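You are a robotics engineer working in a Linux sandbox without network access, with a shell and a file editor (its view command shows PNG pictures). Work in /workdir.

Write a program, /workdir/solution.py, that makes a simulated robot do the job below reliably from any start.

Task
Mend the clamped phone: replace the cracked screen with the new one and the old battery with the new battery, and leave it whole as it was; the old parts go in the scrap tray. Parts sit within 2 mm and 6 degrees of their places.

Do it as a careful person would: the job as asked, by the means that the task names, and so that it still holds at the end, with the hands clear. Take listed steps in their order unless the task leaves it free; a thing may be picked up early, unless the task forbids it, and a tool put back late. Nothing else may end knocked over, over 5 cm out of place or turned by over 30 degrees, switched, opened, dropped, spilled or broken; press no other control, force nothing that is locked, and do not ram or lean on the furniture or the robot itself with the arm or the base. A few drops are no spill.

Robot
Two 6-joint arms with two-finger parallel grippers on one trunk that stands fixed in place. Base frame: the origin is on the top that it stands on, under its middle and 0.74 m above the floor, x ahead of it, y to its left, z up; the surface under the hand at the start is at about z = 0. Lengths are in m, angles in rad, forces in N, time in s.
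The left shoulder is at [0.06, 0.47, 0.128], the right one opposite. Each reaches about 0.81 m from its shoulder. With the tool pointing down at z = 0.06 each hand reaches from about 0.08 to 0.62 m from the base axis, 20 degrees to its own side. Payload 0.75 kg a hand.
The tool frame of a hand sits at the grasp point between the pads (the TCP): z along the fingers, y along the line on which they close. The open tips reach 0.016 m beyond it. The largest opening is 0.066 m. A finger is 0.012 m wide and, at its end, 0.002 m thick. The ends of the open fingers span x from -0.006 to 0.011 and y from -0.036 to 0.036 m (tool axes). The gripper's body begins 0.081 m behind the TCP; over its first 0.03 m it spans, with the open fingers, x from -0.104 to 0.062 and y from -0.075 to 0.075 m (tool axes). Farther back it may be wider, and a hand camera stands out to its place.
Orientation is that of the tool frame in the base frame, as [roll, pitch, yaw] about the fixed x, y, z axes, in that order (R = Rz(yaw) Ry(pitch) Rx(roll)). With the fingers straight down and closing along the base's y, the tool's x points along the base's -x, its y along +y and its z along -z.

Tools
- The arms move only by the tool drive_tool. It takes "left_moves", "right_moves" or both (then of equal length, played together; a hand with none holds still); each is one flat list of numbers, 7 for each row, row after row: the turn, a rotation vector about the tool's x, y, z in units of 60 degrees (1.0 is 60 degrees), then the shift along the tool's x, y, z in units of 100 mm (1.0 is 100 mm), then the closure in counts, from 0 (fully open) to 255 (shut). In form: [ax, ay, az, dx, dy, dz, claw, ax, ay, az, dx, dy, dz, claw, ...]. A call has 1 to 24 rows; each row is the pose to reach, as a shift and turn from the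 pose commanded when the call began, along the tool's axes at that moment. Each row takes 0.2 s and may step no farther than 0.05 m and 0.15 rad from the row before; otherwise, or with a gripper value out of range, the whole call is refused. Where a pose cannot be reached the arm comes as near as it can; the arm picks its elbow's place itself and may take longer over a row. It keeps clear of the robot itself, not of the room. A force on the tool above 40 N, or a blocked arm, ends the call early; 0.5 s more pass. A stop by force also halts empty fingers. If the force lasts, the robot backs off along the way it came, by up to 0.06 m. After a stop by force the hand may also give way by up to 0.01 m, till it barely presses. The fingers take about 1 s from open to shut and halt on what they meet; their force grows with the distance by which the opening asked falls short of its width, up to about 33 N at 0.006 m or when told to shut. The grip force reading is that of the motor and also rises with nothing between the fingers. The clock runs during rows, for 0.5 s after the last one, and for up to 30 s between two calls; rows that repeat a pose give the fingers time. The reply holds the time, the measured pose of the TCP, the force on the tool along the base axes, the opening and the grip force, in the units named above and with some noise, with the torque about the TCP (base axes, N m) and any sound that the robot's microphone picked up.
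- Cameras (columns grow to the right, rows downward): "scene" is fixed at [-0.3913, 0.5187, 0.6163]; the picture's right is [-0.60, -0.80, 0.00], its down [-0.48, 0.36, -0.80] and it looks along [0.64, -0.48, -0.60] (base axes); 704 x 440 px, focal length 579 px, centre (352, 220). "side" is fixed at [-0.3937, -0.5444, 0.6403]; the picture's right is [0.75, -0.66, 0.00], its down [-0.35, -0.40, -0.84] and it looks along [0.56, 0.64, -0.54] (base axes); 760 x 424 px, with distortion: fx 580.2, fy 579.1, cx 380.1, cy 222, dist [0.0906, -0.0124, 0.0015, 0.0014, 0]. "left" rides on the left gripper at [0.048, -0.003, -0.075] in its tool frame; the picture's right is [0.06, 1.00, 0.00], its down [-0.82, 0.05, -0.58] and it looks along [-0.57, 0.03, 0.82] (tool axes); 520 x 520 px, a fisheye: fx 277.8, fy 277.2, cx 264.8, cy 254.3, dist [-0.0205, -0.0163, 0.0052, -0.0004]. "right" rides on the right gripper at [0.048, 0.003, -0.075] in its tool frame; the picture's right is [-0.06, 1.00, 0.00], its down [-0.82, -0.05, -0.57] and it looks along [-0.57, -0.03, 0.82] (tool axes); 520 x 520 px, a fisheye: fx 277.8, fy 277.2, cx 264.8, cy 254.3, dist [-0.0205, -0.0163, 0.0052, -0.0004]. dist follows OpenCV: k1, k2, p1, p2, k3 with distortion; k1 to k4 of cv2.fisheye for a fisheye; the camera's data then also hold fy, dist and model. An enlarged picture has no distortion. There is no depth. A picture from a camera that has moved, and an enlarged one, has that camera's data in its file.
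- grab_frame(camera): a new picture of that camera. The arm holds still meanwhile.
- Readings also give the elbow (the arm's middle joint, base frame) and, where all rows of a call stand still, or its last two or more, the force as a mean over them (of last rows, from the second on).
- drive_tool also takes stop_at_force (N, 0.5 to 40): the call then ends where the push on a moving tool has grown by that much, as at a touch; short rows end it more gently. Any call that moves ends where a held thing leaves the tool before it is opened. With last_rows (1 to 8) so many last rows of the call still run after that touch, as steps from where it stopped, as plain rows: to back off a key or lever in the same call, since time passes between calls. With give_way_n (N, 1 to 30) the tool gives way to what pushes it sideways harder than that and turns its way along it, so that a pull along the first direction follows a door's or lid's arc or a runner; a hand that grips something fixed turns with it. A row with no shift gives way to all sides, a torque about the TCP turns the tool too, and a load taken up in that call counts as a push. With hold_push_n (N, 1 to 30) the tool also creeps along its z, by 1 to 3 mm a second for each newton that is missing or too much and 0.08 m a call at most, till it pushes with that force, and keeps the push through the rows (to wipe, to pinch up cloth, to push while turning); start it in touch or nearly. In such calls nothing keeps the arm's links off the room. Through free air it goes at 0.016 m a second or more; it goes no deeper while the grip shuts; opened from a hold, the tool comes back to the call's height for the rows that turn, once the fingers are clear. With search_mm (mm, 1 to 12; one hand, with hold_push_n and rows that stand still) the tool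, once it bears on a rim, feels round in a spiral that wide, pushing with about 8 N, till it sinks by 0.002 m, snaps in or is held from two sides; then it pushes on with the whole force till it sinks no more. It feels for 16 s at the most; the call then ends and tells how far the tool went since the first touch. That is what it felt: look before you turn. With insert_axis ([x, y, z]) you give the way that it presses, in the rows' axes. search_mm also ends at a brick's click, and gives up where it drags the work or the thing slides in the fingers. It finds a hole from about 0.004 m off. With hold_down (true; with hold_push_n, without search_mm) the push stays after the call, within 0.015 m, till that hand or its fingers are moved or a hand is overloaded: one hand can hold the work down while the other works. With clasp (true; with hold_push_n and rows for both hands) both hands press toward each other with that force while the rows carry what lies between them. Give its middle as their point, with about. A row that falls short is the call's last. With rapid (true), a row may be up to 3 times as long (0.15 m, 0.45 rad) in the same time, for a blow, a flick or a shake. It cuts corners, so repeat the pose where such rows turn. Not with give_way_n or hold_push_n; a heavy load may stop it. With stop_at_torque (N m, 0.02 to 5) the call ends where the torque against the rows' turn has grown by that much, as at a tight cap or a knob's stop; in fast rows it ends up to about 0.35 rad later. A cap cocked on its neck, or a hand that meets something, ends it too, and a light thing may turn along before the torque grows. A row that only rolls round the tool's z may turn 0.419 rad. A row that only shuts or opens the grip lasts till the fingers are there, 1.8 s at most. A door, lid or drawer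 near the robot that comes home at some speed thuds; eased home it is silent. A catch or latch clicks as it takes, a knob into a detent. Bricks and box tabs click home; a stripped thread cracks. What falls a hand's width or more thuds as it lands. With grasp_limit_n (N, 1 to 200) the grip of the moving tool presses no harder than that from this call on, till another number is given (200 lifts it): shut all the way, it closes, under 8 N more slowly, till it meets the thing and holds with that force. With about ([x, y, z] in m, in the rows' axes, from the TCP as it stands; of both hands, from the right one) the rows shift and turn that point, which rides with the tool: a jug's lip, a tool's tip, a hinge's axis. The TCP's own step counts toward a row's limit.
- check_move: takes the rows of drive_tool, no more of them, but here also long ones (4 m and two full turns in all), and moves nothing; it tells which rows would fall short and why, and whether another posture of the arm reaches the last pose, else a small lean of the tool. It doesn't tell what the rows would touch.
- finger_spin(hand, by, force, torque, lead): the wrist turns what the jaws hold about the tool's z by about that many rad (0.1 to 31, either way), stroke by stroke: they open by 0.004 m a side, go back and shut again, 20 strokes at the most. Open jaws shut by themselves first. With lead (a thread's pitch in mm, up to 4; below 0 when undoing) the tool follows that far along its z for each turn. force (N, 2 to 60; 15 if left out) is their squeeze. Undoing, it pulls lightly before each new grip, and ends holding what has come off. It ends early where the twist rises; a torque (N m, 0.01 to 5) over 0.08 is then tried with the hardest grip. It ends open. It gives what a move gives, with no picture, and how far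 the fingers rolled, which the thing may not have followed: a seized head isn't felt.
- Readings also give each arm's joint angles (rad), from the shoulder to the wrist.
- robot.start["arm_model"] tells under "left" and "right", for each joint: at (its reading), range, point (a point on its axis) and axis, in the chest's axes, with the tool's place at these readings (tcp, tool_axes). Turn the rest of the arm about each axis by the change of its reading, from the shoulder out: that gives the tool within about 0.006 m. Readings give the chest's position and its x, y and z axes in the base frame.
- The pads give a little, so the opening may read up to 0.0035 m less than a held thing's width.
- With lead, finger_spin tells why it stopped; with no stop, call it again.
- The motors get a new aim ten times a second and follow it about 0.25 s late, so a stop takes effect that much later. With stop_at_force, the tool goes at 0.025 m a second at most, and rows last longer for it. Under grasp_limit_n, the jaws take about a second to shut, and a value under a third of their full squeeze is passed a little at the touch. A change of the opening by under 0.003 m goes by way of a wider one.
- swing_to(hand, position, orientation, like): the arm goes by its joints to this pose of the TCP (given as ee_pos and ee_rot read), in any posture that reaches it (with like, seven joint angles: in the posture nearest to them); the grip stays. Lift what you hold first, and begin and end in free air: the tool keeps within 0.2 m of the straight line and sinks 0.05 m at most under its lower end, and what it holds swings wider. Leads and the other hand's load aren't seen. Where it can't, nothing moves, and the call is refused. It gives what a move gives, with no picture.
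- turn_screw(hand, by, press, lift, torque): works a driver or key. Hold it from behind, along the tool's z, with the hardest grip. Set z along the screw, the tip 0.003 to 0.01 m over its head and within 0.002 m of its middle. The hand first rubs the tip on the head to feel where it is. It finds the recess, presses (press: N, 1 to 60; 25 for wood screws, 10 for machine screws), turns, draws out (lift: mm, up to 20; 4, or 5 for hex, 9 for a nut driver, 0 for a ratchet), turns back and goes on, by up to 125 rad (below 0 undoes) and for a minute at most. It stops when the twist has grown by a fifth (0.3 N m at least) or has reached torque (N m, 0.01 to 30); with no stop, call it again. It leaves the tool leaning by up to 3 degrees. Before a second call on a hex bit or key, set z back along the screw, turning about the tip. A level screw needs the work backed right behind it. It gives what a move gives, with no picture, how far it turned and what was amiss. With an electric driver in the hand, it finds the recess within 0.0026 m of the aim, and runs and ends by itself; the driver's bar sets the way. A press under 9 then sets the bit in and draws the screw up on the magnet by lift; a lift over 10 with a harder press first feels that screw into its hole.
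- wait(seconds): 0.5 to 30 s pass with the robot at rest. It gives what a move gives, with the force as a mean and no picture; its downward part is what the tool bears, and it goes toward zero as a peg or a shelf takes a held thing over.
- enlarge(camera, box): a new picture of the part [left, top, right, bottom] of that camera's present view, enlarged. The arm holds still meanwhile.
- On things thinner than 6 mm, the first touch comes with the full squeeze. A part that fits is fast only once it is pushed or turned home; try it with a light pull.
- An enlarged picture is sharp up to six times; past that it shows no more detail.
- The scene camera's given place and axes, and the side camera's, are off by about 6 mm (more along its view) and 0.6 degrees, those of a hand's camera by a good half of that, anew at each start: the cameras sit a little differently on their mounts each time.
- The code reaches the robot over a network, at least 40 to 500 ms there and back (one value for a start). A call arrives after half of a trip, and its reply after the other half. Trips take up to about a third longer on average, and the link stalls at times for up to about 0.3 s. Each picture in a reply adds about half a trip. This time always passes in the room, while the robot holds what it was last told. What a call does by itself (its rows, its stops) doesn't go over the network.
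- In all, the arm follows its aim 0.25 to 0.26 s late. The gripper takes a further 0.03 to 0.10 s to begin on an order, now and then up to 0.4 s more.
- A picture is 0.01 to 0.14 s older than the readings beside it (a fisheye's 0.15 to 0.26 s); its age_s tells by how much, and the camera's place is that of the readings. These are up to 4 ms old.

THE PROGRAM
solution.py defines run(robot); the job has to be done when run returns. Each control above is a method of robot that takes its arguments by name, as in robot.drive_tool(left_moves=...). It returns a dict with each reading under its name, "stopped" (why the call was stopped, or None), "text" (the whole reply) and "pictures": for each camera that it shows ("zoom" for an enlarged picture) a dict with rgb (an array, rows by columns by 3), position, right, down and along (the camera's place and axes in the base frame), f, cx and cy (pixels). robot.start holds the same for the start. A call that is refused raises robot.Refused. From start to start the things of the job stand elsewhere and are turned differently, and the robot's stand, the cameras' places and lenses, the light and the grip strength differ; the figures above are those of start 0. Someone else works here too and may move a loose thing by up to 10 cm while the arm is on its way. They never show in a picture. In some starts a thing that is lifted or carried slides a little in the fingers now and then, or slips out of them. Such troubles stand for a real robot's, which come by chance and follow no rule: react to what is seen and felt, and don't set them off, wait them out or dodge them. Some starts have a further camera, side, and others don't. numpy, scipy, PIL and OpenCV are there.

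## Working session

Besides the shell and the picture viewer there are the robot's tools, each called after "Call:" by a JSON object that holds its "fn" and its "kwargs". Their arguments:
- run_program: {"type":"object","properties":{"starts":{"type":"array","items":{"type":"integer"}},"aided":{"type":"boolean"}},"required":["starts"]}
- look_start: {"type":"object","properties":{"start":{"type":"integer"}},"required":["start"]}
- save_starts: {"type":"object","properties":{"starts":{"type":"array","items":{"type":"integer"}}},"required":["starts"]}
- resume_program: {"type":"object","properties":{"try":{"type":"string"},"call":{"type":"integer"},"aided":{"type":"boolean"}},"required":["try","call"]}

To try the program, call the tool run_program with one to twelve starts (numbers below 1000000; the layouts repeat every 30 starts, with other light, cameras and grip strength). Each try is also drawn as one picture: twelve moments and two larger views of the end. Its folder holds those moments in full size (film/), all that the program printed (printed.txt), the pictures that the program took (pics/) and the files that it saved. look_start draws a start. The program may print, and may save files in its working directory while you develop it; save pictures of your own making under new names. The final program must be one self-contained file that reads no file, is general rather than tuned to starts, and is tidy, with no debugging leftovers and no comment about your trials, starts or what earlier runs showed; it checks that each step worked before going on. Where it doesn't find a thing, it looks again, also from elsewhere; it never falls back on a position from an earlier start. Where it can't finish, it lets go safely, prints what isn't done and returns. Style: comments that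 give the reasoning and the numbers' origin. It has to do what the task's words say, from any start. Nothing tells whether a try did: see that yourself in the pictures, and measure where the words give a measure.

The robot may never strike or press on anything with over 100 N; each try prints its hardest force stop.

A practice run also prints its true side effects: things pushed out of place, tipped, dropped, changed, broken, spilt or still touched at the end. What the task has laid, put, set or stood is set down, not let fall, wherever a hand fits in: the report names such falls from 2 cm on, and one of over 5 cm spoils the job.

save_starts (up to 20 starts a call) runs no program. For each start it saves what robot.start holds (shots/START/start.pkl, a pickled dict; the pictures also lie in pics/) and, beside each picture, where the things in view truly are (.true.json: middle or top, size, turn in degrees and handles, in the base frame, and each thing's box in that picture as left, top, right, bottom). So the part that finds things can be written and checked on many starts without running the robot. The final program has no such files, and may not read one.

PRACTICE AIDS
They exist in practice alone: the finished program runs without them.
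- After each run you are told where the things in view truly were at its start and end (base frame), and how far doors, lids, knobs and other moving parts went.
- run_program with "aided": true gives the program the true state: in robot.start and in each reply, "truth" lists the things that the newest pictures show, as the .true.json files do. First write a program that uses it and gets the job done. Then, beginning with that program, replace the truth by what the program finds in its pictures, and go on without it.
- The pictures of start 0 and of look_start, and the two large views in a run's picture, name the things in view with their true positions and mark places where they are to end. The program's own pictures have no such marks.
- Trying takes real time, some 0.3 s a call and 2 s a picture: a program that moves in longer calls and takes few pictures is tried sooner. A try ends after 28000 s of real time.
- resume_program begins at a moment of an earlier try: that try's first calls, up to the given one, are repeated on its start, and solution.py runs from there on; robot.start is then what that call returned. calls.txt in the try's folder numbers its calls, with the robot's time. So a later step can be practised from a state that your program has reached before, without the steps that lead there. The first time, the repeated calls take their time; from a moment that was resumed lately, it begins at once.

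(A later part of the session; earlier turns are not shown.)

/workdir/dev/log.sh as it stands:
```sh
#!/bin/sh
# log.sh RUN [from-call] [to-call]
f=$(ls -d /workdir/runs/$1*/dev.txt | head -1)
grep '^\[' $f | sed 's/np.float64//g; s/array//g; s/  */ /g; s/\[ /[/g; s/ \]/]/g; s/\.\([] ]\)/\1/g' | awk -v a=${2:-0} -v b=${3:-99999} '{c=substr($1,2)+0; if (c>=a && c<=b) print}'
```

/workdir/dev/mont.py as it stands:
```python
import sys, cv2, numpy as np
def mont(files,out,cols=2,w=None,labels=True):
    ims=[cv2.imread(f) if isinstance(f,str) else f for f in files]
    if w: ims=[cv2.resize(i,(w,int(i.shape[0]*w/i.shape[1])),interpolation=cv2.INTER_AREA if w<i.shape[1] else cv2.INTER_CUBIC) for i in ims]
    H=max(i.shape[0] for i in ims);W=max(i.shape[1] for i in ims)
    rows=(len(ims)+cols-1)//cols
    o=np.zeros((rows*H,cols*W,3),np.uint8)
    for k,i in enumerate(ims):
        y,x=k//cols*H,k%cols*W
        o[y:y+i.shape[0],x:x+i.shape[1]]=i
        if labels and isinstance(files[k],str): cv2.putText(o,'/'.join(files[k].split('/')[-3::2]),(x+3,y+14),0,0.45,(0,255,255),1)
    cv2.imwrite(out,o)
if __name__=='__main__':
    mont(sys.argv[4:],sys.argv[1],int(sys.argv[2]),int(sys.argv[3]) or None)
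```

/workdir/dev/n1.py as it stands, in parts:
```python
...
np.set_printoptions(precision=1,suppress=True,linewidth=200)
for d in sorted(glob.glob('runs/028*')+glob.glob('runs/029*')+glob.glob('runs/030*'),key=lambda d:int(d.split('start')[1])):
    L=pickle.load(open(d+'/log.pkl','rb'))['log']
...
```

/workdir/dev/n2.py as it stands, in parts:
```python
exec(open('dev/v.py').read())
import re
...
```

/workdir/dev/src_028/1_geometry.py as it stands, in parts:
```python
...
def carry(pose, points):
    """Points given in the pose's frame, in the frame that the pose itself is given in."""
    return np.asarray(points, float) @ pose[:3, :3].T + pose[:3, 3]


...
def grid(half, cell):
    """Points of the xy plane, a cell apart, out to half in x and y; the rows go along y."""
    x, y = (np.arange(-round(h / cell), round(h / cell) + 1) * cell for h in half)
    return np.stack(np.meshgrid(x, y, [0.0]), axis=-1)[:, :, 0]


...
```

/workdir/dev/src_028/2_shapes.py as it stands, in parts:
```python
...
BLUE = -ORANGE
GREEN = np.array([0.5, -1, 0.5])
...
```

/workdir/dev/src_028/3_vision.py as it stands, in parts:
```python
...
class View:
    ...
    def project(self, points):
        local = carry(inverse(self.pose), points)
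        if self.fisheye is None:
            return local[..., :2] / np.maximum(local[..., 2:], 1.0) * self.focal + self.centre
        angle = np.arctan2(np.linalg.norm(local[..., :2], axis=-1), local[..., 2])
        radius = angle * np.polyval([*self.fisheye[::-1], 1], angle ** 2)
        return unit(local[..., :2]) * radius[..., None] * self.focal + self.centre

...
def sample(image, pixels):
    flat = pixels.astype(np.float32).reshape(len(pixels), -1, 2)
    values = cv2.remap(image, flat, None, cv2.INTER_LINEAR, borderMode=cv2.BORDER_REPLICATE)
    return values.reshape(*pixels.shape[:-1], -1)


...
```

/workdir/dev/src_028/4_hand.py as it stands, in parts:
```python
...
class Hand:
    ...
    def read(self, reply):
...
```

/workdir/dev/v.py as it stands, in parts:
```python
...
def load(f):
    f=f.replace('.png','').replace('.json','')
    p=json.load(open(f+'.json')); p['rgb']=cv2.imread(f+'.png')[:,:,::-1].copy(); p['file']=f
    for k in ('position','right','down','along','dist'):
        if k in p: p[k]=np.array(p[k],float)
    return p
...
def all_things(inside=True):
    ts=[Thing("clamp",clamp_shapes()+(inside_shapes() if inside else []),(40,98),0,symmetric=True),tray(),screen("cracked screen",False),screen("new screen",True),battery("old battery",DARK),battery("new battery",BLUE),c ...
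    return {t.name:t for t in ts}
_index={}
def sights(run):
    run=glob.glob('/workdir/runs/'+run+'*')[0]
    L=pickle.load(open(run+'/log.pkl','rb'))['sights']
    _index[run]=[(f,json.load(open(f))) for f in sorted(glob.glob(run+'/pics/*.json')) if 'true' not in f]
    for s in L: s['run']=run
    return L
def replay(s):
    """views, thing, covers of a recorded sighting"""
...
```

```bash
cd /workdir; dev/log.sh 029_start11 258 420 | grep -v 'errors' | cut -c1-150 | head -120; ls runs/029_start11/o03* runs/029_start11/film
```

```text
[258 357.4] follow clamp 0.96 moved [-0.22 -0.05 -0.18] [0.1 0.1 -0.1] 
[258 357.4] follow bracket 1.00 moved [0.21 -0.32 -0.35] [0.8 -0.2 -0.1] in clamp [0.18 35.14 27] [0.7 -0.3 -0.1]
[258 357.4] off_seat 0.51
[258 357.4] off_seat 0.51
[258 357.4] ==== STEP 8 put back the coil plate
[258 357.4] off_seat 137.83
[258 357.4] grasp coil plate left along -0 way 1
[259 361.5] glide left [93 150 42] j6 -0.22 [-1.28 -0.03 -0.4] [-0.2 -0.4 0]
[260 362.6] open left 48.6 -> 49.0 0.1
[262 362.6] follow coil plate 0.88 moved [-0.19 -0.18 -0.28] [-0.1 -0 -0] in clamp [-96.25 84.86 3.54] [0.4 0 -0]
[262 362.6] grasp coil plate left along -0 way 1
[263 366.4] glide left [93 150 12] j6 -0.22 [-0.64 -0.16 -0.5] [-0.1 -0.2 0.1]
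[265 366.4] follow coil plate 0.91 moved [0.32 0.57 0.87] [0.5 -0.2 -0] in clamp [-95.93 85.42 4.42] [0.9 -0.2 -0]
[266 368.4] settle left 1 [-0.23 0.24 -0.73] [0 -0 -0.2]
[268 368.4] follow coil plate 0.82 moved [-0.53 0.2 -0.12] [-1.6 0.1 0.1] in clamp [-96.46 85.63 4.3] [-0.7 -0.1 0.1]
[269 370.5] touch left 1 [1.11 -0.27 -0.36] [-0.1 0.2 -0.1]
[271 370.5] follow coil plate 0.89 moved [-0.04 -0.75 -0.33] [0.9 0.1 -0.1] in clamp [-96.5 84.88 3.97] [0.2 -0 0]
[272 372.7] open left 0 -> 41.6 32.9
[273 374.5] STOPPED stopped in row 6 (left hand): the held thing left the tool; the commanded pose is now the measured one
[274 375.3] !!!! TROUBLE the coil plate has left the fingers
[276 377.4] open right 66.0 -> 65.8 0.0
[278 379.4] open left 6.0 -> 6.2 0.0
[279 381.8] glide left [93 148 50] j6 -0.21 [0.86 0.05 0.62] [-0 0.1 -0.1]
[280 383.6] open left 66.0 -> 66.1 0.1
[280 383.6] ==== STEP 8 put back the coil plate
[281 385.9] glide left [189 148 80] j6 -0.21 [0.06 0.69 0.79] [0.1 -0 -0]
[282 390.6] glide left [186 143 80] j6 1.26 [0.19 -0.7 -0.23] [0.3 -0.1 -0.1]
[283 392.8] glide left [123 148 110] j6 1.26 [-0.01 -1.09 0.2] [0.1 -0 0]
[284 392.8] search coil plate 1.00 (([92.3, 148.1, 3.5]), (-0.4), (0.7)) [0.096, 0.144, 0.002]
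[284 392.8] search coil plate 1.00 (([92.3, 148.1, 3.6]), (179.6), (0.8)) [0.096, 0.144, 0.002]
[284 392.8] off_seat 136.65
[284 392.8] grasp coil plate left along -0 way 1
[285 398.0] glide left [190 147 76] j6 1.26 [-0.15 0.36 0.51] [-0 0 -0.1]
[286 402.4] glide left [193 152 76] j6 -0.21 [-0.24 -1.3 0.16] [0.1 -0.1 0.2]
[287 404.8] glide left [92 148 42] j6 -0.20 [-1.64 -0.68 0.47] [-0 -0.3 -0.1]
[288 406.4] open left 48.6 -> 48.8 0.2
[290 406.4] follow coil plate 0.89 moved [0.26 2.21 0.14] [0.9 0.5 -0.2] in clamp [-96.2 84.85 3.62] [0.4 0.1 0.1]
[290 406.4] grasp coil plate left along -0 way 1
[291 410.1] glide left [93 150 12] j6 -0.22 [-0.6 0.02 -0.83] [-0.2 -0 0.2]
[293 410.1] follow coil plate 0.78 moved [0.06 0.34 1.46] [0.7 0.1 -0.2] in clamp [-96.14 85.18 5.09] [1.1 0.2 -0.1]
[296 415.4] settle left 3 [0.18 -0.02 0.06] [-0.1 0.2 0.2]
[298 415.4] follow coil plate 0.91 moved [-0.41 -0.36 -1.02] [-0.7 -0.1 0] in clamp [-96.55 84.84 4.06] [0.4 0 -0]
[300 419.0] touch left 2 [-0.38 0.34 -0.3] [0.1 -0.1 0.2]
[302 419.0] follow coil plate 0.95 moved [0.05 0.14 0.06] [-0.1 -0 0.1] in clamp [-96.5 84.98 4.12] [0.3 0 0]
[303 421.3] open left 0 -> 41.7 33.4
[304 425.7] glide left [93 150 45] j6 -0.22 [0.34 0.05 0.62] [-0 0.2 -0]
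[306 425.7] follow coil plate 1.00 moved [0.35 -0.21 -0.07] [-0.5 0.1 -0] in clamp [-96.1 85.11 47.97] [0 0.1 0]
[306 425.7] hold [0.08 0.47 3.59] [-0.4 0.1 0.1]
[307 428.2] STOPPED stopped in row 7 (left hand): the held thing left the tool; the commanded pose is now the measured one
[308 428.9] !!!! TROUBLE the coil plate has left the fingers
[310 430.7] open right 66.0 -> 65.8 0.1
[312 432.6] open left 6.1 -> 5.9 0.1
[313 434.4] glide left [139 70 50] j6 -0.31 [0.33 0.06 0.88] [-0.1 0 -0.1]
[314 436.2] open left 66.0 -> 66.2 0.1
[314 436.2] ==== STEP 8 put back the coil plate
[315 438.2] glide left [190 71 80] j6 -0.31 [0.87 0.7 1.15] [-0 0.2 -0.2]
[316 442.8] glide left [186 66 80] j6 1.19 [1 0.72 0.29] [-0.2 0.2 0]
[317 444.6] glide left [169 71 110] j6 1.19 [0.61 -0.91 0.31] [0.2 -0.1 0.1]
[318 444.6] follow clamp 0.95 moved [0.26 -1.57 0.01] [-0.1 -0 0.1] 
[318 444.6] search coil plate 0.78 (([132.1, 82.4, 6.3]), (0.5), (1.7)) [0.137, 0.077, 0.006]
[318 444.6] search coil plate 0.47 (([132 , 82.4, 6.7]), (104.9), (1.1)) [0.137, 0.077, 0.006]
[318 444.6] off_seat 66.51
[318 444.6] grasp coil plate left along -0 way 1
[319 450.6] glide left [190 77 76] j6 1.18 [0.76 0.86 -0.07] [-0.1 0.1 0.2]
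[320 455.0] glide left [193 81 76] j6 -0.25 [-1.14 -0.49 -0.15] [-0 -0.2 0]
[321 457.2] glide left [132 82 42] j6 -0.25 [1.69 -0.59 0.7] [-0 0.2 0]
[322 458.6] open left 48.6 -> 48.9 0.0
[324 458.6] follow clamp 0.96 moved [0.5 1.75 0.64] [0.1 -0.3 -0] 
[324 458.6] follow coil plate 0.74 moved [-0.68 -0.04 1.12] [0.5 -7.4 -0.8] in clamp [-56.62 17.33 7.43] [0.3 -9 0.4]
[324 458.6] grasp coil plate left along -0 way 1
[325 462.8] glide left [130 82 15] j6 -0.09 [-1.4 -0.74 0.09] [0.1 -0.3 -0.2]
[327 462.8] follow clamp 0.91 moved [0.19 0.02 0.11] [-0.1 -0 -0] 
[327 462.8] follow coil plate 0.68 moved [-0.07 0.1 0.22] [0.2 -0.3 -0.1] in clamp [-56.73 17.43 7.64] [0.5 -9.3 0.3]
[329 466.6] settle left 2 [0.17 -0.65 0.22] [0.2 0.1 0.1]
[331 466.6] follow clamp 0.91 moved [0.18 -0.21 -0.04] [-0 -0 -0.1] 
[331 466.6] follow coil plate 0.69 moved [0.08 0.01 0.07] [0.2 -0.1 0.1] in clamp [-56.66 17.45 7.72] [0.7 -9.4 0.4]
[339 479.9] settle left 8 [0.32 -0.59 -0.44] [0.1 0.1 0.1]
[341 479.9] follow clamp 0.88 moved [0.03 0.9 0.04] [0.2 -0.1 -0] 
[341 479.9] follow coil plate 0.61 moved [0.02 0.1 0.52] [-0.9 0.2 -0] in clamp [-56.73 17.54 8.24] [-0.2 -9.2 0.4]
[344 485.5] touch left 3 [-1.23 -3.11 -1.36] [0.1 -0.3 0.2]
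[346 485.5] follow clamp 0.89 moved [0 -0.86 0.09] [-0.1 -0 0] 
[346 485.5] follow coil plate 0.67 moved [-0.05 -0.11 -0.58] [0.7 -0.2 -0.1] in clamp [-56.68 17.43 7.66] [0.5 -9.3 0.3]
[349 490.9] touch left 3 [-0.08 -2.75 -2.51] [-0 -0.2 0.2]
[351 490.9] follow clamp 0.87 moved [-0.11 0.11 0.04] [-0.1 -0 0] 
[351 490.9] follow coil plate 0.67 moved [0.01 -0.01 0.15] [0.1 0 0.1] in clamp [-56.69 17.42 7.81] [0.6 -9.3 0.4]
[351 490.9] !!!! TROUBLE the fingertips are 1.7 mm down the sides of the coil plate
[353 493.3] open right 66.0 -> 65.8 0.1
[355 495.3] open left 55.0 -> 54.8 0.0
[356 497.8] glide left [127 82 50] j6 -0.10 [1.31 -0.37 0.54] [-0.1 0.1 -0]
[357 499.0] open left 66.0 -> 66.4 0.0
[357 499.0] ==== STEP 8 put back the coil plate
[357 499.0] off_seat 67.10
[357 499.0] grasp coil plate left along -0 way 1
[357 499.0] grasp coil plate left along -0 way 1
[358 502.3] glide left [130 82 16] j6 -0.08 [0.07 0.45 0.15] [-0 -0.2 -0.2]
[360 502.3] follow clamp 0.92 moved [-0.02 0.03 -0.29] [0 0.1 0] 
[360 502.3] follow coil plate 0.67 moved [0.01 0.03 0.08] [0.1 0.1 -0] in clamp [-56.7 17.44 7.89] [0.7 -9.2 0.4]
[370 518.8] settle left 10 [-0.01 0.34 -5.04] [-0.1 -0.2 -0.2]
[372 518.8] follow clamp 0.93 moved [-0.02 -0.06 -0.02] [0 0 -0] 
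[372 518.8] follow coil plate 0.66 moved [-0.06 -0.06 -0.08] [-0.1 -0.1 0] in clamp [-56.75 17.38 7.8] [0.6 -9.4 0.4]
[382 535.4] settle left 10 [-0.07 0.4 -5.01] [-0.1 -0.2 -0.4]
[384 535.4] follow clamp 0.92 moved [-0.04 0.1 0.01] [-0 0 0] 
[384 535.4] follow coil plate 0.67 moved [0.07 0.04 0.05] [0.1 0 -0] in clamp [-56.69 17.43 7.86] [0.7 -9.3 0.4]
[394 551.9] settle left 10 [-0.26 0.47 -4.92] [-0.1 -0.3 -0.4]
[396 551.9] follow clamp 0.92 moved [0.06 -0.03 0.05] [-0 0 -0] 
[396 551.9] follow coil plate 0.68 moved [-0.03 -0.02 -0.07] [-0 -0.1 -0] in clamp [-56.71 17.41 7.78] [0.6 -9.4 0.4]
[402 561.5] STOPPED stopped in row 4 (left hand): the force on the tool passed its limit at 42 N (the readings are from after the stop); the commanded
[403 562.3] !!!! TROUBLE stopped in row 4 (left hand): the force on the tool passed its limit at 42 N (the readings are from after the stop); the comm
[405 564.1] open right 66.0 -> 65.8 0.1
[407 565.8] open left 72.4 -> 66.4 0.1
[408 568.2] glide left [130 82 50] j6 -0.10 [-1.49 -0.12 -1] [-0 -0.4 -0.1]
[409 569.2] open left 66.0 -> 66.4 0.0
[409 569.2] ==== STEP 8 put back the coil plate
[409 569.2] off_seat 67.12
[409 569.2] grasp coil plate left along -0 way 1
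[409 569.2] grasp coil plate left along -0 way 1
[410 572.7] glide left [130 82 16] j6 -0.07 [-2.66 0.21 -0.01] [-0.4 -0.3 -0]
[412 572.7] follow clamp 0.92 moved [-0.04 -0.21 0.19] [0.1 -0 -0.2] 
[412 572.7] follow coil plate 0.68 moved [-0.04 -0.08 -0.06] [-0 0 -0] in clamp [-56.73 17.33 7.72] [0.6 -9.4 0.4]
[415 577.7] STOPPED stopped in row 4 (left hand): the force on the tool passed its limit at 43 N (the readings are from after the stop); the commanded
runs/029_start11/o0318_coil_plate.jpg
runs/029_start11/o0324_coil_plate.jpg
runs/029_start11/o0327_coil_plate.jpg
runs/029_start11/o0331_coil_plate.jpg
runs/029_start11/o0341_coil_plate.jpg
runs/029_start11/o0346_coil_plate.jpg
runs/029_start11/o0351_coil_plate.jpg
runs/029_start11/o0360_coil_plate.jpg
runs/029_start11/o0372_coil_plate.jpg
runs/029_start11/o0384_coil_plate.jpg
runs/029_start11/o0396_coil_plate.jpg

runs/029_start11/film:
00_0s.png
01_30s.png
02_55s.png
03_94s.png
04_123s.png
05_156s.png
06_196s.png
07_244s.png
08_306s.png
09_426s.png
10_529s.png
11_636s.png
```

```bash
cd /workdir; dev/log.sh 030_start27 30 66 | grep -v 'errors' | cut -c1-150; ls runs/030_start27/o00[3-6]*; python3 dev/mont.py dev/m1.png 2 640 runs/030_start27/o0051_cracked*.jpg runs/030_start27/film/$(ls runs/030_start27/film | tail -3 | head -1) runs/029_start11/film/$(ls runs/029_start11/film | tail -3 | head -1) runs/029_start14/film/$(ls runs/029_start14/film | tail -3 | head -1)
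```

```text
[31 59.0] touch right 2 [-1.17 0.71 -0.02] [-0 -0.3 0]
[32 59.0] follow clamp 0.86 moved [-0.06 0.02 0.01] [0.1 0 0] 
[33 60.5] open right 0 -> 58.5 32.4
[34 63.4] HEARD pop
[34 63.4] glide right [193 64 45] j6 -0.31 [-0.03 0.22 1.44] [-0.1 0.2 -0]
[35 63.4] follow clamp 0.92 moved [-0.23 -0.15 0.04] [0 -0 -0.1] 
[35 63.4] follow cracked screen 0.90 moved [0.41 -0.2 0.03] [0.7 0.5 0] in clamp [0.45 0.01 47.74] [0.5 0.6 0.2]
[35 63.4] hold [0.34 -1.38 4.22] [0.5 0.6 0.2]
[36 65.8] STOPPED stopped in row 7 (right hand): the held thing left the tool; the commanded pose is now the measured one
[37 66.6] !!!! TROUBLE the cracked screen has left the fingers
[39 69.4] open right 66.0 -> 66.2 0.1
[41 71.3] open left 66.0 -> 66.1 0.0
[41 71.3] ==== STEP 1 scrap the cracked screen
[42 73.2] glide right [210 -29 78] j6 -0.36 [0.57 0.38 0.7] [-0.1 0 0]
[43 77.9] glide right [207 -25 78] j6 1.12 [0.02 0.14 0.8] [-0.1 -0.1 -0.3]
[44 79.8] glide right [226 -30 110] j6 1.13 [0.54 -0.23 -0.37] [0 0 -0.1]
[45 79.8] follow clamp 0.20 moved [1.22 1.92 1.45] [0.1 0.1 0.1] 
[45 79.8] search cracked screen 0.66 (([201.5, -27.3, 14.7]), (178.8), (2.1)) [0.19, -0.022, 0.024]
[45 79.8] search cracked screen 0.67 (([201.4, -26.3, 16.3]), (178.1), (4.1)) [0.19, -0.022, 0.024]
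[45 79.8] grasp cracked screen right along 0 way 1
[46 85.0] glide right [213 -28 76] j6 1.13 [0.78 -0.33 0.21] [0 -0 0]
[47 89.7] glide right [217 -32 76] j6 -0.38 [0.32 0.68 0.9] [0 -0.1 -0.1]
[48 91.6] glide right [201 -26 42] j6 -0.38 [1.02 -0.77 -0.53] [0.1 0.1 0]
[49 92.7] open right 65.6 -> 66.2 0.0
[51 92.7] follow clamp 0.20 moved [2.43 1.41 1.68] [0.1 -0.2 -0.1] 
[51 92.7] follow cracked screen 0.47 moved [0.38 -0.61 4.45] [-1.6 -0.2 1.4] in clamp [9 -88.7 20.74] [5.4 1.5 179.7]
[51 92.7] !!!! TROUBLE the cracked screen is not where it was
[53 95.5] open right 66.0 -> 66.2 0.1
[55 97.5] open left 66.0 -> 66.1 0.1
[55 97.5] ==== STEP 1 scrap the cracked screen
[56 99.4] glide right [217 -27 76] j6 -0.38 [-0.14 0.5 1.4] [-0.1 0 -0.1]
[57 104.1] glide right [213 -23 76] j6 1.12 [0.95 0.15 0.11] [0.1 0.1 -0.2]
[58 106.0] glide right [231 -26 110] j6 1.12 [-0.46 -1.24 0.76] [0 -0.1 -0.1]
[59 106.0] follow clamp 0.20 moved [1.53 1.98 1.51] [0.1 0 0] 
[59 106.0] search cracked screen 0.67 (([201.5, -26.2, 16.5]), (178.1), (3.7)) [0.19, -0.022, 0.024]
[59 106.0] search cracked screen 0.64 (([202.4, -0.9, 12.9]), (178.6), (3.1)) [0.19, -0.022, 0.024]
[59 106.0] grasp cracked screen right along 0 way 1
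[60 110.6] glide right [217 -27 76] j6 1.12 [0.23 0.38 -0.63] [0 -0.2 0]
[61 115.1] glide right [221 -31 76] j6 -0.36 [0.54 0.15 0.65] [0.1 -0.1 0.2]
[62 117.0] glide right [202 -26 42] j6 -0.36 [0.17 -0.16 -0.71] [0.1 -0 0]
[63 118.0] open right 65.6 -> 66.2 0.1
[65 118.0] follow clamp 0.20 moved [2.48 1.22 1.49] [0.1 -0.2 -0.2] 
[65 118.0] follow cracked screen 0.47 moved [0.61 -0.45 3.59] [-0.7 -0.5 1.4] in clamp [8.78 -88.76 20.08] [4.2 3.6 179.8]
[65 118.0] !!!! TROUBLE the cracked screen is not where it was
runs/030_start27/o0045_clamp.jpg
runs/030_start27/o0045_cracked_screen.jpg
runs/030_start27/o0051_clamp.jpg
runs/030_start27/o0051_cracked_screen.jpg
runs/030_start27/o0059_clamp.jpg
runs/030_start27/o0059_cracked_screen.jpg
runs/030_start27/o0065_clamp.jpg
runs/030_start27/o0065_cracked_screen.jpg
```

View /workdir/dev/m1.png

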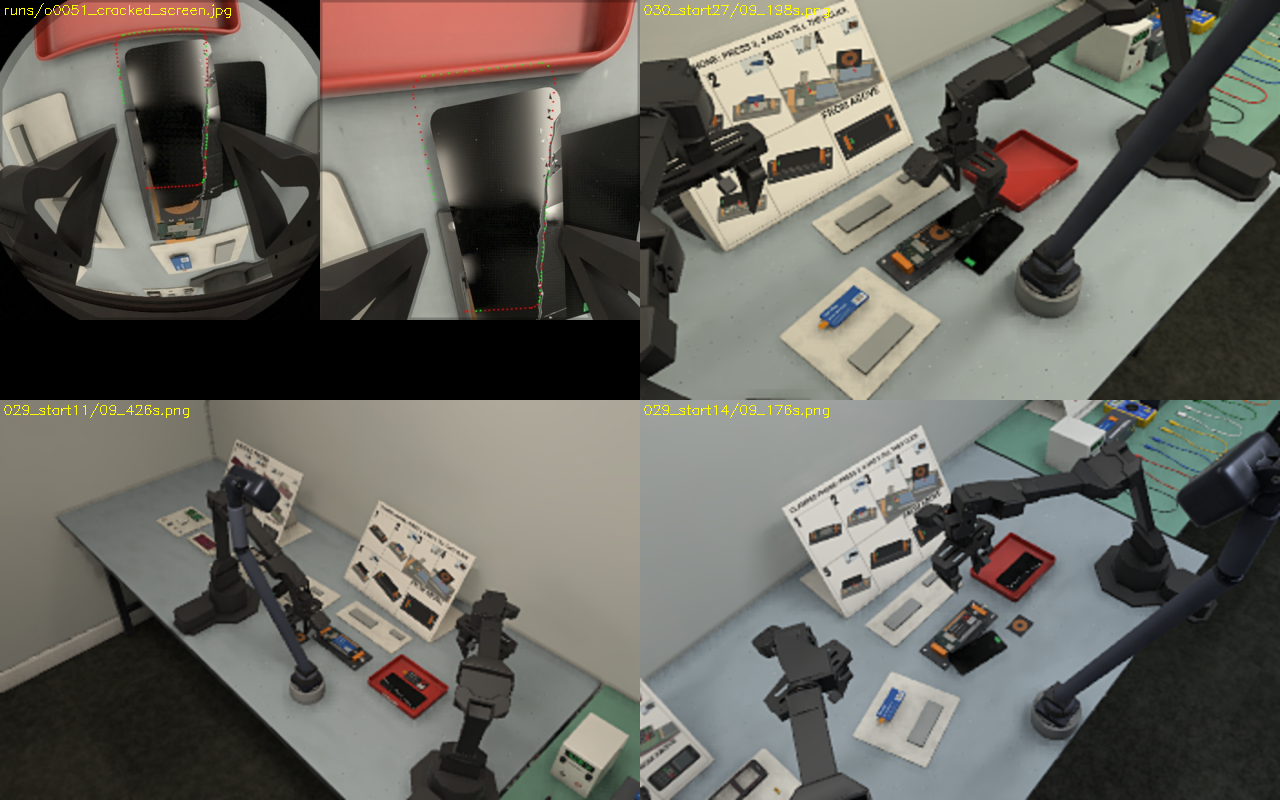

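```bash
cd /workdir
cat > dev/n3.py <<'E'
exec(open('dev/v.py').read())
import collections
R=collections.defaultdict(list)
for d in sorted(glob.glob('runs/028*')+glob.glob('runs/029*')+glob.glob('runs/030*')):
    S=sights(d[5:]+'$'[:0]) if False else None
    run=d
    L=pickle.load(open(run+'/log.pkl','rb'))['sights']
    _index[run]=[(f,json.load(open(f))) for f in sorted(glob.glob(run+'/pics/*.json')) if 'true' not in f]
    for name in ('cracked screen','new screen','old battery','new battery'):
        S=[s for s in L if s['name']==name and s['score']>0.75]
        for s in S[:2]+S[-1:]:
            s['run']=run
            try: views,thing,cov=replay(s)
            except Exception as e: continue
            v=views[0]
            if 'screen' in name: P=np.array([grid((6,3),1.5).reshape(-1,3)+(0,y,0) for y in (57.5,-57.5)]); tone=GREEN
            else: P=grid((14,30),4).reshape(1,-1,3); tone=BLUE
            c=np.median(sample(v.soft,v.project(carry(s['pose'],P))),axis=1)
            R[name].append((c@-tone).max())
for k,v in R.items(): print(k,len(v),np.percentile(v,[0,2,10,50,90,98,100]))
E
python3 dev/n3.py; grep -h shortfall runs/03*/dev.txt | sed 's/.*shortfall//' | python3 -c "
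import sys,numpy as np
a=np.array([eval(l) for l in sys.stdin]); print(np.abs(a).max(axis=(0,1,2)), a.std(axis=(0,1,2)), a.mean(axis=(0,1)))"; cat runs/030_start27/pics/*_right.true.json 2>/dev/null | head -5; python3 - <<'E'
import pickle
L=pickle.load(open('/workdir/runs/030_start27/log.pkl','rb'))['sights']
print([s['truth'] for s in L if s['name']=='cracked screen'][-1])
E
```

```text
cracked screen 89 [-0.   -0.    0.    0.    0.01  0.01  0.01]
new screen 78 [0.19 0.21 0.23 0.27 0.32 0.34 0.4 ]
old battery 84 [-0.05 -0.05 -0.04 -0.02 -0.    0.    0.  ]
new battery 84 [0.13 0.14 0.16 0.2  0.25 0.27 0.28]
[2.3 2.5 4.8 1.7 4.4 2.4] [0.58421891 0.63320337 0.96293622 0.36965381 0.87617218 0.44938997] [[ 2.05405405e-01  4.15315315e-01 -1.17567568e-01 -1.00020092e-18
   1.41891892e-01  1.75675676e-02]
 [-4.21171171e-01 -6.98198198e-02 -3.31081081e-01 -9.90990991e-02
  -1.45045045e-01 -1.64414414e-01]]
{'name': 'cracked screen', 'centre': [0.19, -0.022, 0.024], 'size': [0.132, 0.06, 0.005], 'yaw': -85.0, 'tilt': 9, 'foot_top_z': [0.01, 0.037]}
```

```bash
cd /workdir; wc -l src/*.py; cat src/1_geometry.py src/2_shapes.py
```

```text
  114 src/1_geometry.py
  212 src/2_shapes.py
  255 src/3_vision.py
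  253 src/4_hand.py
  439 src/5_job.py
 1273 total
"""Mend the clamped phone.

The cracked screen goes to the scrap tray, the coil plate and the connector bracket are parked on the
bench, the old battery goes to the tray, and then the new battery, the bracket, the coil
and the new screen go in, in the leaflet's order; the last three are pressed till they click.

The arms' readings are off by millimetres and degrees, but they are true over short moves. So each
hand steers by its own camera: it sees the fingers, the part and the clamp in the same picture, and
only the last small step is made on the readings.

Lengths are in mm and angles in rad, except where they go to or come from the robot.
Poses are 4 x 4 matrices.
"""
from itertools import takewhile

import cv2
import numpy as np
from scipy.spatial.transform import Rotation

UP = np.array([0.0, 0.0, 1.0])


class Trouble(Exception):
    """A step did not work; the text says what was seen or felt."""


# ---------------------------------------------------------------------------------------- geometry

def turn(vector):
    return Rotation.from_rotvec(vector).as_matrix()


def turn_vector(rotation):
    return Rotation.from_matrix(rotation).as_rotvec()


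def rotation_from(axes):
    """The exact rotation nearest to three rounded axes."""
    return Rotation.from_matrix(np.transpose(axes)).as_matrix()


def pose_of(place=(0, 0, 0), rotation=np.eye(3)):
    pose = np.eye(4)
    pose[:3, :3], pose[:3, 3] = rotation, place
    return pose


def inverse(pose):
    return pose_of(-pose[:3, :3].T @ pose[:3, 3], pose[:3, :3].T)


def carry(pose, points):
    """Points given in the pose's frame, in the frame that the pose itself is given in."""
    return np.asarray(points, float) @ pose[:3, :3].T + pose[:3, 3]


def nudged(pose, change):
    """The pose after a shift (first three) and a turn (last three) in its own axes."""
    return pose @ pose_of(change[:3], turn(change[3:]))


def raised(pose, height):
    return pose_of(height * UP) @ pose


def at_height(pose, height):
    return raised(pose, height - pose[2, 3])


def offset(pose, reference):
    """Shift and turn from the reference to the pose, in the reference's axes."""
    between = inverse(reference) @ pose
    return np.r_[between[:3, 3], turn_vector(between[:3, :3])]


def heading(pose):
    return np.arctan2(pose[1, 0], pose[0, 0])


def tilt(pose):
    return np.arccos(min(1.0, abs(pose[2, 2])))


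def half_turned(pose):
    return pose @ np.diag([-1.0, -1.0, 1.0, 1.0])


def facing(pose, reference):
    """The pose or its half turn, whichever faces more like the reference."""
    return pose if pose[:3, 0] @ reference[:3, 0] >= 0 else half_turned(pose)


def apart(pose, other):
    """The distance over the bench."""
    return np.linalg.norm((pose - other)[:2, 3])


def level(pose):
    return pose_of(pose[:3, 3], turn(heading(pose) * UP))


def pointing_down(yaw):
    """The tool's axes with the fingers straight down and the camera's side toward this yaw."""
    return turn(yaw * UP) @ np.diag([1.0, -1.0, -1.0])


def grid(half, cell):
    """Points of the xy plane, a cell apart, out to half in x and y; the rows go along y."""
    x, y = (np.arange(-round(h / cell), round(h / cell) + 1) * cell for h in half)
    return np.stack(np.meshgrid(x, y, [0.0]), axis=-1)[:, :, 0]


def unit(vectors):
    return vectors / (np.linalg.norm(vectors, axis=-1, keepdims=True) + 1e-12)


# ------------------------------------------------------------------------------------------ shapes
# A thing is known by its edges. An edge's tone is the way the colour (red, green, blue) changes from
# the shape to its surround; only the sign is relied on, since light and colour cast differ.

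DARK = np.array([1, 1, 1]) / 3
LIGHT = -DARK
ORANGE = np.array([-0.7, 0, 0.7])
BLUE = -ORANGE
GREEN = np.array([0.5, -1, 0.5])
RED = np.array([-0.7, 0.7, 0])
SHINY = np.zeros(3)  # bare metal is darker or lighter than its surround by what it mirrors


class Slab:
    """An upright box with rounded corners; without a tone it only hides what is behind it.

    sides names the edges that show well: x and y the low ones, X and Y the high ones. With solid,
    a wall that faces the camera has the top's colour, so the edge that is seen is its foot.
    A telling slab sets its thing apart from others of the same outline.
    """

    def __init__(self, x, y, z, tone=None, corner=0.0, sides="xXyY", gap=2.5, solid=False,
                 bevel=0.0, telling=False):
        self.low, self.high = np.transpose([x, y, z]).astype(float)
        self.tone, self.solid, self.bevel, self.telling = tone, solid, bevel, telling
        points, normals = [], []
        margin = max(corner, 0.8)
        for side in sides:
            axis, end = "xy".index(side.lower()), int(side.isupper())
            first, last = (y, x)[axis][0] + margin, (y, x)[axis][1] - margin
            if last - first > 0.2:
                for along in np.linspace(first, last, max(4, round((last - first) / gap))):
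                    points.append((x[end], along) if axis == 0 else (along, y[end]))
                    normals.append(np.eye(2)[axis] * (2 * end - 1))
        if corner > 1:
            count = 4 * max(2, round(corner * np.pi / 2 / gap))
            for angle in (np.arange(count) + 0.5) * 2 * np.pi / count:
                out = np.array([np.cos(angle), np.sin(angle)])
                points.append(np.where(out > 0, self.high[:2] - corner, self.low[:2] + corner) + corner * out)
                normals.append(out)
        self.points = np.c_[points, np.full(len(points), self.high[2])]
        self.normals = np.c_[normals, np.zeros(len(points))]

    def outline(self, eye):
        """Points on the outline as seen from the eye, and the outline's direction at each."""
        points = self.points - self.bevel * (self.normals + UP)
        if self.solid:
            facing = np.sum((eye - points) * self.normals, axis=1) > 0
            points[facing, 2] = self.low[2] + self.bevel
        along = np.cross(UP, self.normals)
        return points + self.bevel * unit(np.cross(along, eye - points)), along

    def distance(self, points):
        """How far the nearest of the points is outside the box; below zero if it is inside."""
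        return np.maximum(self.low - points, points - self.high).max(axis=1).min()

    def depths(self, eye, points, margin):
        """How far behind each point its line of sight meets the box, grown sideways by the margin."""
        rays = points - eye + 1e-9
        grown = np.array([margin, margin, 0])
        one, other = (self.low - grown - eye) / rays, (self.high + grown - eye) / rays
        enter, leave = np.minimum(one, other).max(axis=1), np.maximum(one, other).min(axis=1)
        return np.where(enter < leave, (enter - 1) * np.linalg.norm(rays, axis=1), np.inf)

    def hides(self, eye, points):
        return self.depths(eye, points, 0.6) < -0.7

    def crowds(self, eye, points, margin):
        """Which points are seen so close to the box's outline that the two edges blur into one."""
        return np.isfinite(self.depths(eye, points, margin)) & np.isinf(self.depths(eye, points, -margin))


class Stroke:
    """A straight edge; as the camera sees it, its shape lies to the left of the way it runs."""

    telling = False

    def __init__(self, start, end, shares):
        self.tone = DARK
        self.points = start + shares[:, None] * (end - start)
        self.along = np.tile(unit(end - start), (len(shares), 1))

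    def outline(self, eye):
        return self.points, self.along

    def hides(self, eye, points):
        return np.zeros(len(points), bool)


def disk(x, radius, tone, gap):
    return Slab((x - radius, x + radius), (-radius, radius), (0, 0), tone, radius, gap=gap, telling=True)


class Thing:
    """A rigid thing: its shapes, half of its width and length, and where it is believed to be.

    top is the usual height of its frame above the bench when it lies about. A lost thing has to be
    searched for; its pose, if it has one, only tells where it was last.
    """

    def __init__(self, name, shapes, half, top, symmetric=False):
        self.name, self.shapes, self.half, self.top, self.symmetric = name, shapes, np.array(half), top, symmetric
        self.pose, self.lost, self.seated = None, True, False

    def corners(self, margin=0.0):
        """Where the corners of the top are, moved outward by the margin."""
        return carry(self.pose, [(x, y, 0) for x in (-1, 1) for y in (-1, 1)] * np.r_[self.half + margin, 0])


class Part(Thing):
    """A flat part, gripped across its width. Its frame is at the middle of its top.

    seat is that frame's place in the clamp's frame, and hover how far above it the part is clear of
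    its guides. bite is how far the fingertips reach down its sides: as far as they can without catching
    what is under it, since a grip of less than 2.5 mm squeezes the part out.
    """

    def __init__(self, name, shapes, half, thickness, bite, seat, hover, clicks=True, symmetric=False):
        super().__init__(name, shapes, half, thickness + 4, symmetric)
        self.thickness, self.bite, self.seat, self.hover, self.clicks = thickness, bite, pose_of(seat), hover, clicks
        self.opening = min(FULL_OPENING, 2 * half[0] + 6)  # the phone's rim leaves no room for more


# The things' measures were taken from enlarged pictures, fitted over many views to about 0.1 mm.
# In every frame x runs across the phone, y toward its circuit board and z up.

def clamp_shapes():
    """The clamp and the phone's body; the frame is on the bench under the phone's middle."""
    return [
        Slab((-39.9, 39.9), (-98, 98), (0, 6), DARK, gap=4, solid=True, bevel=1),  # foot plate
        Slab((-19.85, 19.85), (67.2, 78.8), (6, 22.7), ORANGE, 0.5, "xXY", 1.5, bevel=0.6, telling=True),  # jaws
        Slab((-19.85, 19.85), (-78.8, -67.2), (6, 22.7), ORANGE, 0.5, "xXy", 1.5, bevel=0.6, telling=True),
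        Slab((-8, 8), (-100, -80), (6, 23)),  # the clamp's knob
        Slab((-30, 30), (-66, 66), (6, 21)),  # the body and its rim
        Slab((28.5, 30), (-66, 66), (21, 25)), Slab((-30, -28.5), (-66, 66), (21, 25)),
        Slab((-30, 30), (64.5, 66), (21, 26)), Slab((-30, 30), (-66, -64.5), (21, 26)),
    ]


def inside_shapes():
    """What is fixed inside the phone."""
    return [
        Slab((23.05, 26.4), (-49, 27), (21.1, 21.1), ORANGE, sides="xX", gap=3),  # flat cable
        Slab((-26.4, 26.4), (28, 64), (21.1, 22.7), DARK, sides="y", solid=True),  # circuit board
        Slab((-23.8, -8.1), (47.1, 60.8), (22.7, 24.2), LIGHT, gap=1.5),  # its shield
        Slab((-26.5, 26.5), (-64, -50.8), (21.1, 23.6), DARK, sides="Y", solid=True),  # speaker box
        Slab((-4.3, 4.3), (-64, -55.2), (24.8, 24.8), LIGHT, sides="xXY", gap=1),  # charging port
    ]


def screen(name, sticker):
    """The new screen has a green sticker at the end that goes over the circuit board."""
    shapes = [Slab((-29.8, 29.8), (-66, 66), (-5.5, 0), DARK, 6.7, gap=3, solid=True, bevel=0.3)]
    if sticker:
        shapes.append(Slab((-8, 8), (53, 62), (0, 0), GREEN, gap=1.5, telling=True))
    return Part(name, shapes, (29.8, 66), 5.2, 4.2, (0, 0, 29.2), 5.5, symmetric=not sticker)


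def battery(name, tone):
    cell = Slab((-17, 17), (-36, 36), (-4.2, 0), tone, 2.3, gap=2, bevel=0.2)
    tab = Slab((-4.45, 4.45), (36, 48.9), (-0.8, -0.3), ORANGE, sides="xXY", gap=1.2, telling=True)
    return Part(name, [cell, tab], (17, 36), 4.2, 4.2, (0, -11, 25.3), 3, clicks=False)


def coil():
    plate = Slab((-21.3, 21.3), (-27, 27), (-4, 0), DARK, 0.8, gap=2)
    winding = [disk(0, 17.85, ORANGE, 2.5), disk(0, 6.45, BLUE, 2)]
    return Part("coil plate", [plate, *winding], (21.3, 27), 4, 4.0, (0, -11, 26.9), 2, symmetric=True)


def bracket():
    plate = Slab((-14.8, 14.8), (-6.85, 6.85), (-4, 0), SHINY, gap=1.5)
    holes = [disk(x, 1.25, DARK, 0.6) for x in (-11, 11)]
    return Part("bracket", [plate, *holes], (14.8, 6.85), 4, 4.0, (0, 35, 26.7), 2, symmetric=True)


def tray():
    """The frame is at the middle of the rim."""
    return Thing("scrap tray", [Slab((-75, 75), (-90, 90), (-20, 0), RED, 12, gap=5)], (75, 90), 24, True)


# The tip frame has the tool's axes and lies midway between the ends of the fingertips.
TCP_TO_TIP = pose_of((4.3, 0, 16))
FULL_OPENING = 66.0
# A finger's outline as the hand's camera sees it, in the tip frame with y from the pad's face:
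# the near root, the two corners of the tip and the far root.
FINGER = np.array([(12.91, 20.66, -42), (5.18, -0.07, 0.04), (-5.1, -0.26, -0.43), (-21.59, 4.44, -45)])
# The ends of the gripper's rail, its camera and its rear mount, from the robot's description.
GRIPPER_BODY = np.array([(x, y * side, -97) for x, y in ((58, 12), (35, 75), (-28, 75), (-108, 22)) for side in (1, -1)])


def finger_backs(opening):
    """Points on the fingers' outer corners; from its 2 x 10 mm end a finger widens as FINGER does."""
    return np.array([(x, side * (opening / 2 + 2 + 0.45 * h), -h)
                     for h in range(0, 25, 3) for x in (5.2 + 0.18 * h, -5.1 - 0.37 * h) for side in (1, -1)])


def finger_corners(opening, side):
    return (FINGER + (0, opening / 2, 0)) * (1, side, 1)


def fingers(opening):
    strokes = []
    for side in (1, -1):
        corners = finger_corners(opening, side)
        for k, (first, last, count) in enumerate(((0, 0.93, 14), (0.2, 0.8, 8), (0.04, 1, 16))):
            shares = np.linspace(first, last, count)
            start, end = corners[k], corners[k + 1]
            strokes.append(Stroke(start, end, shares) if side > 0 else Stroke(end, start, 1 - shares))
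    return Thing("fingers", strokes, (0, 0), 0)
```

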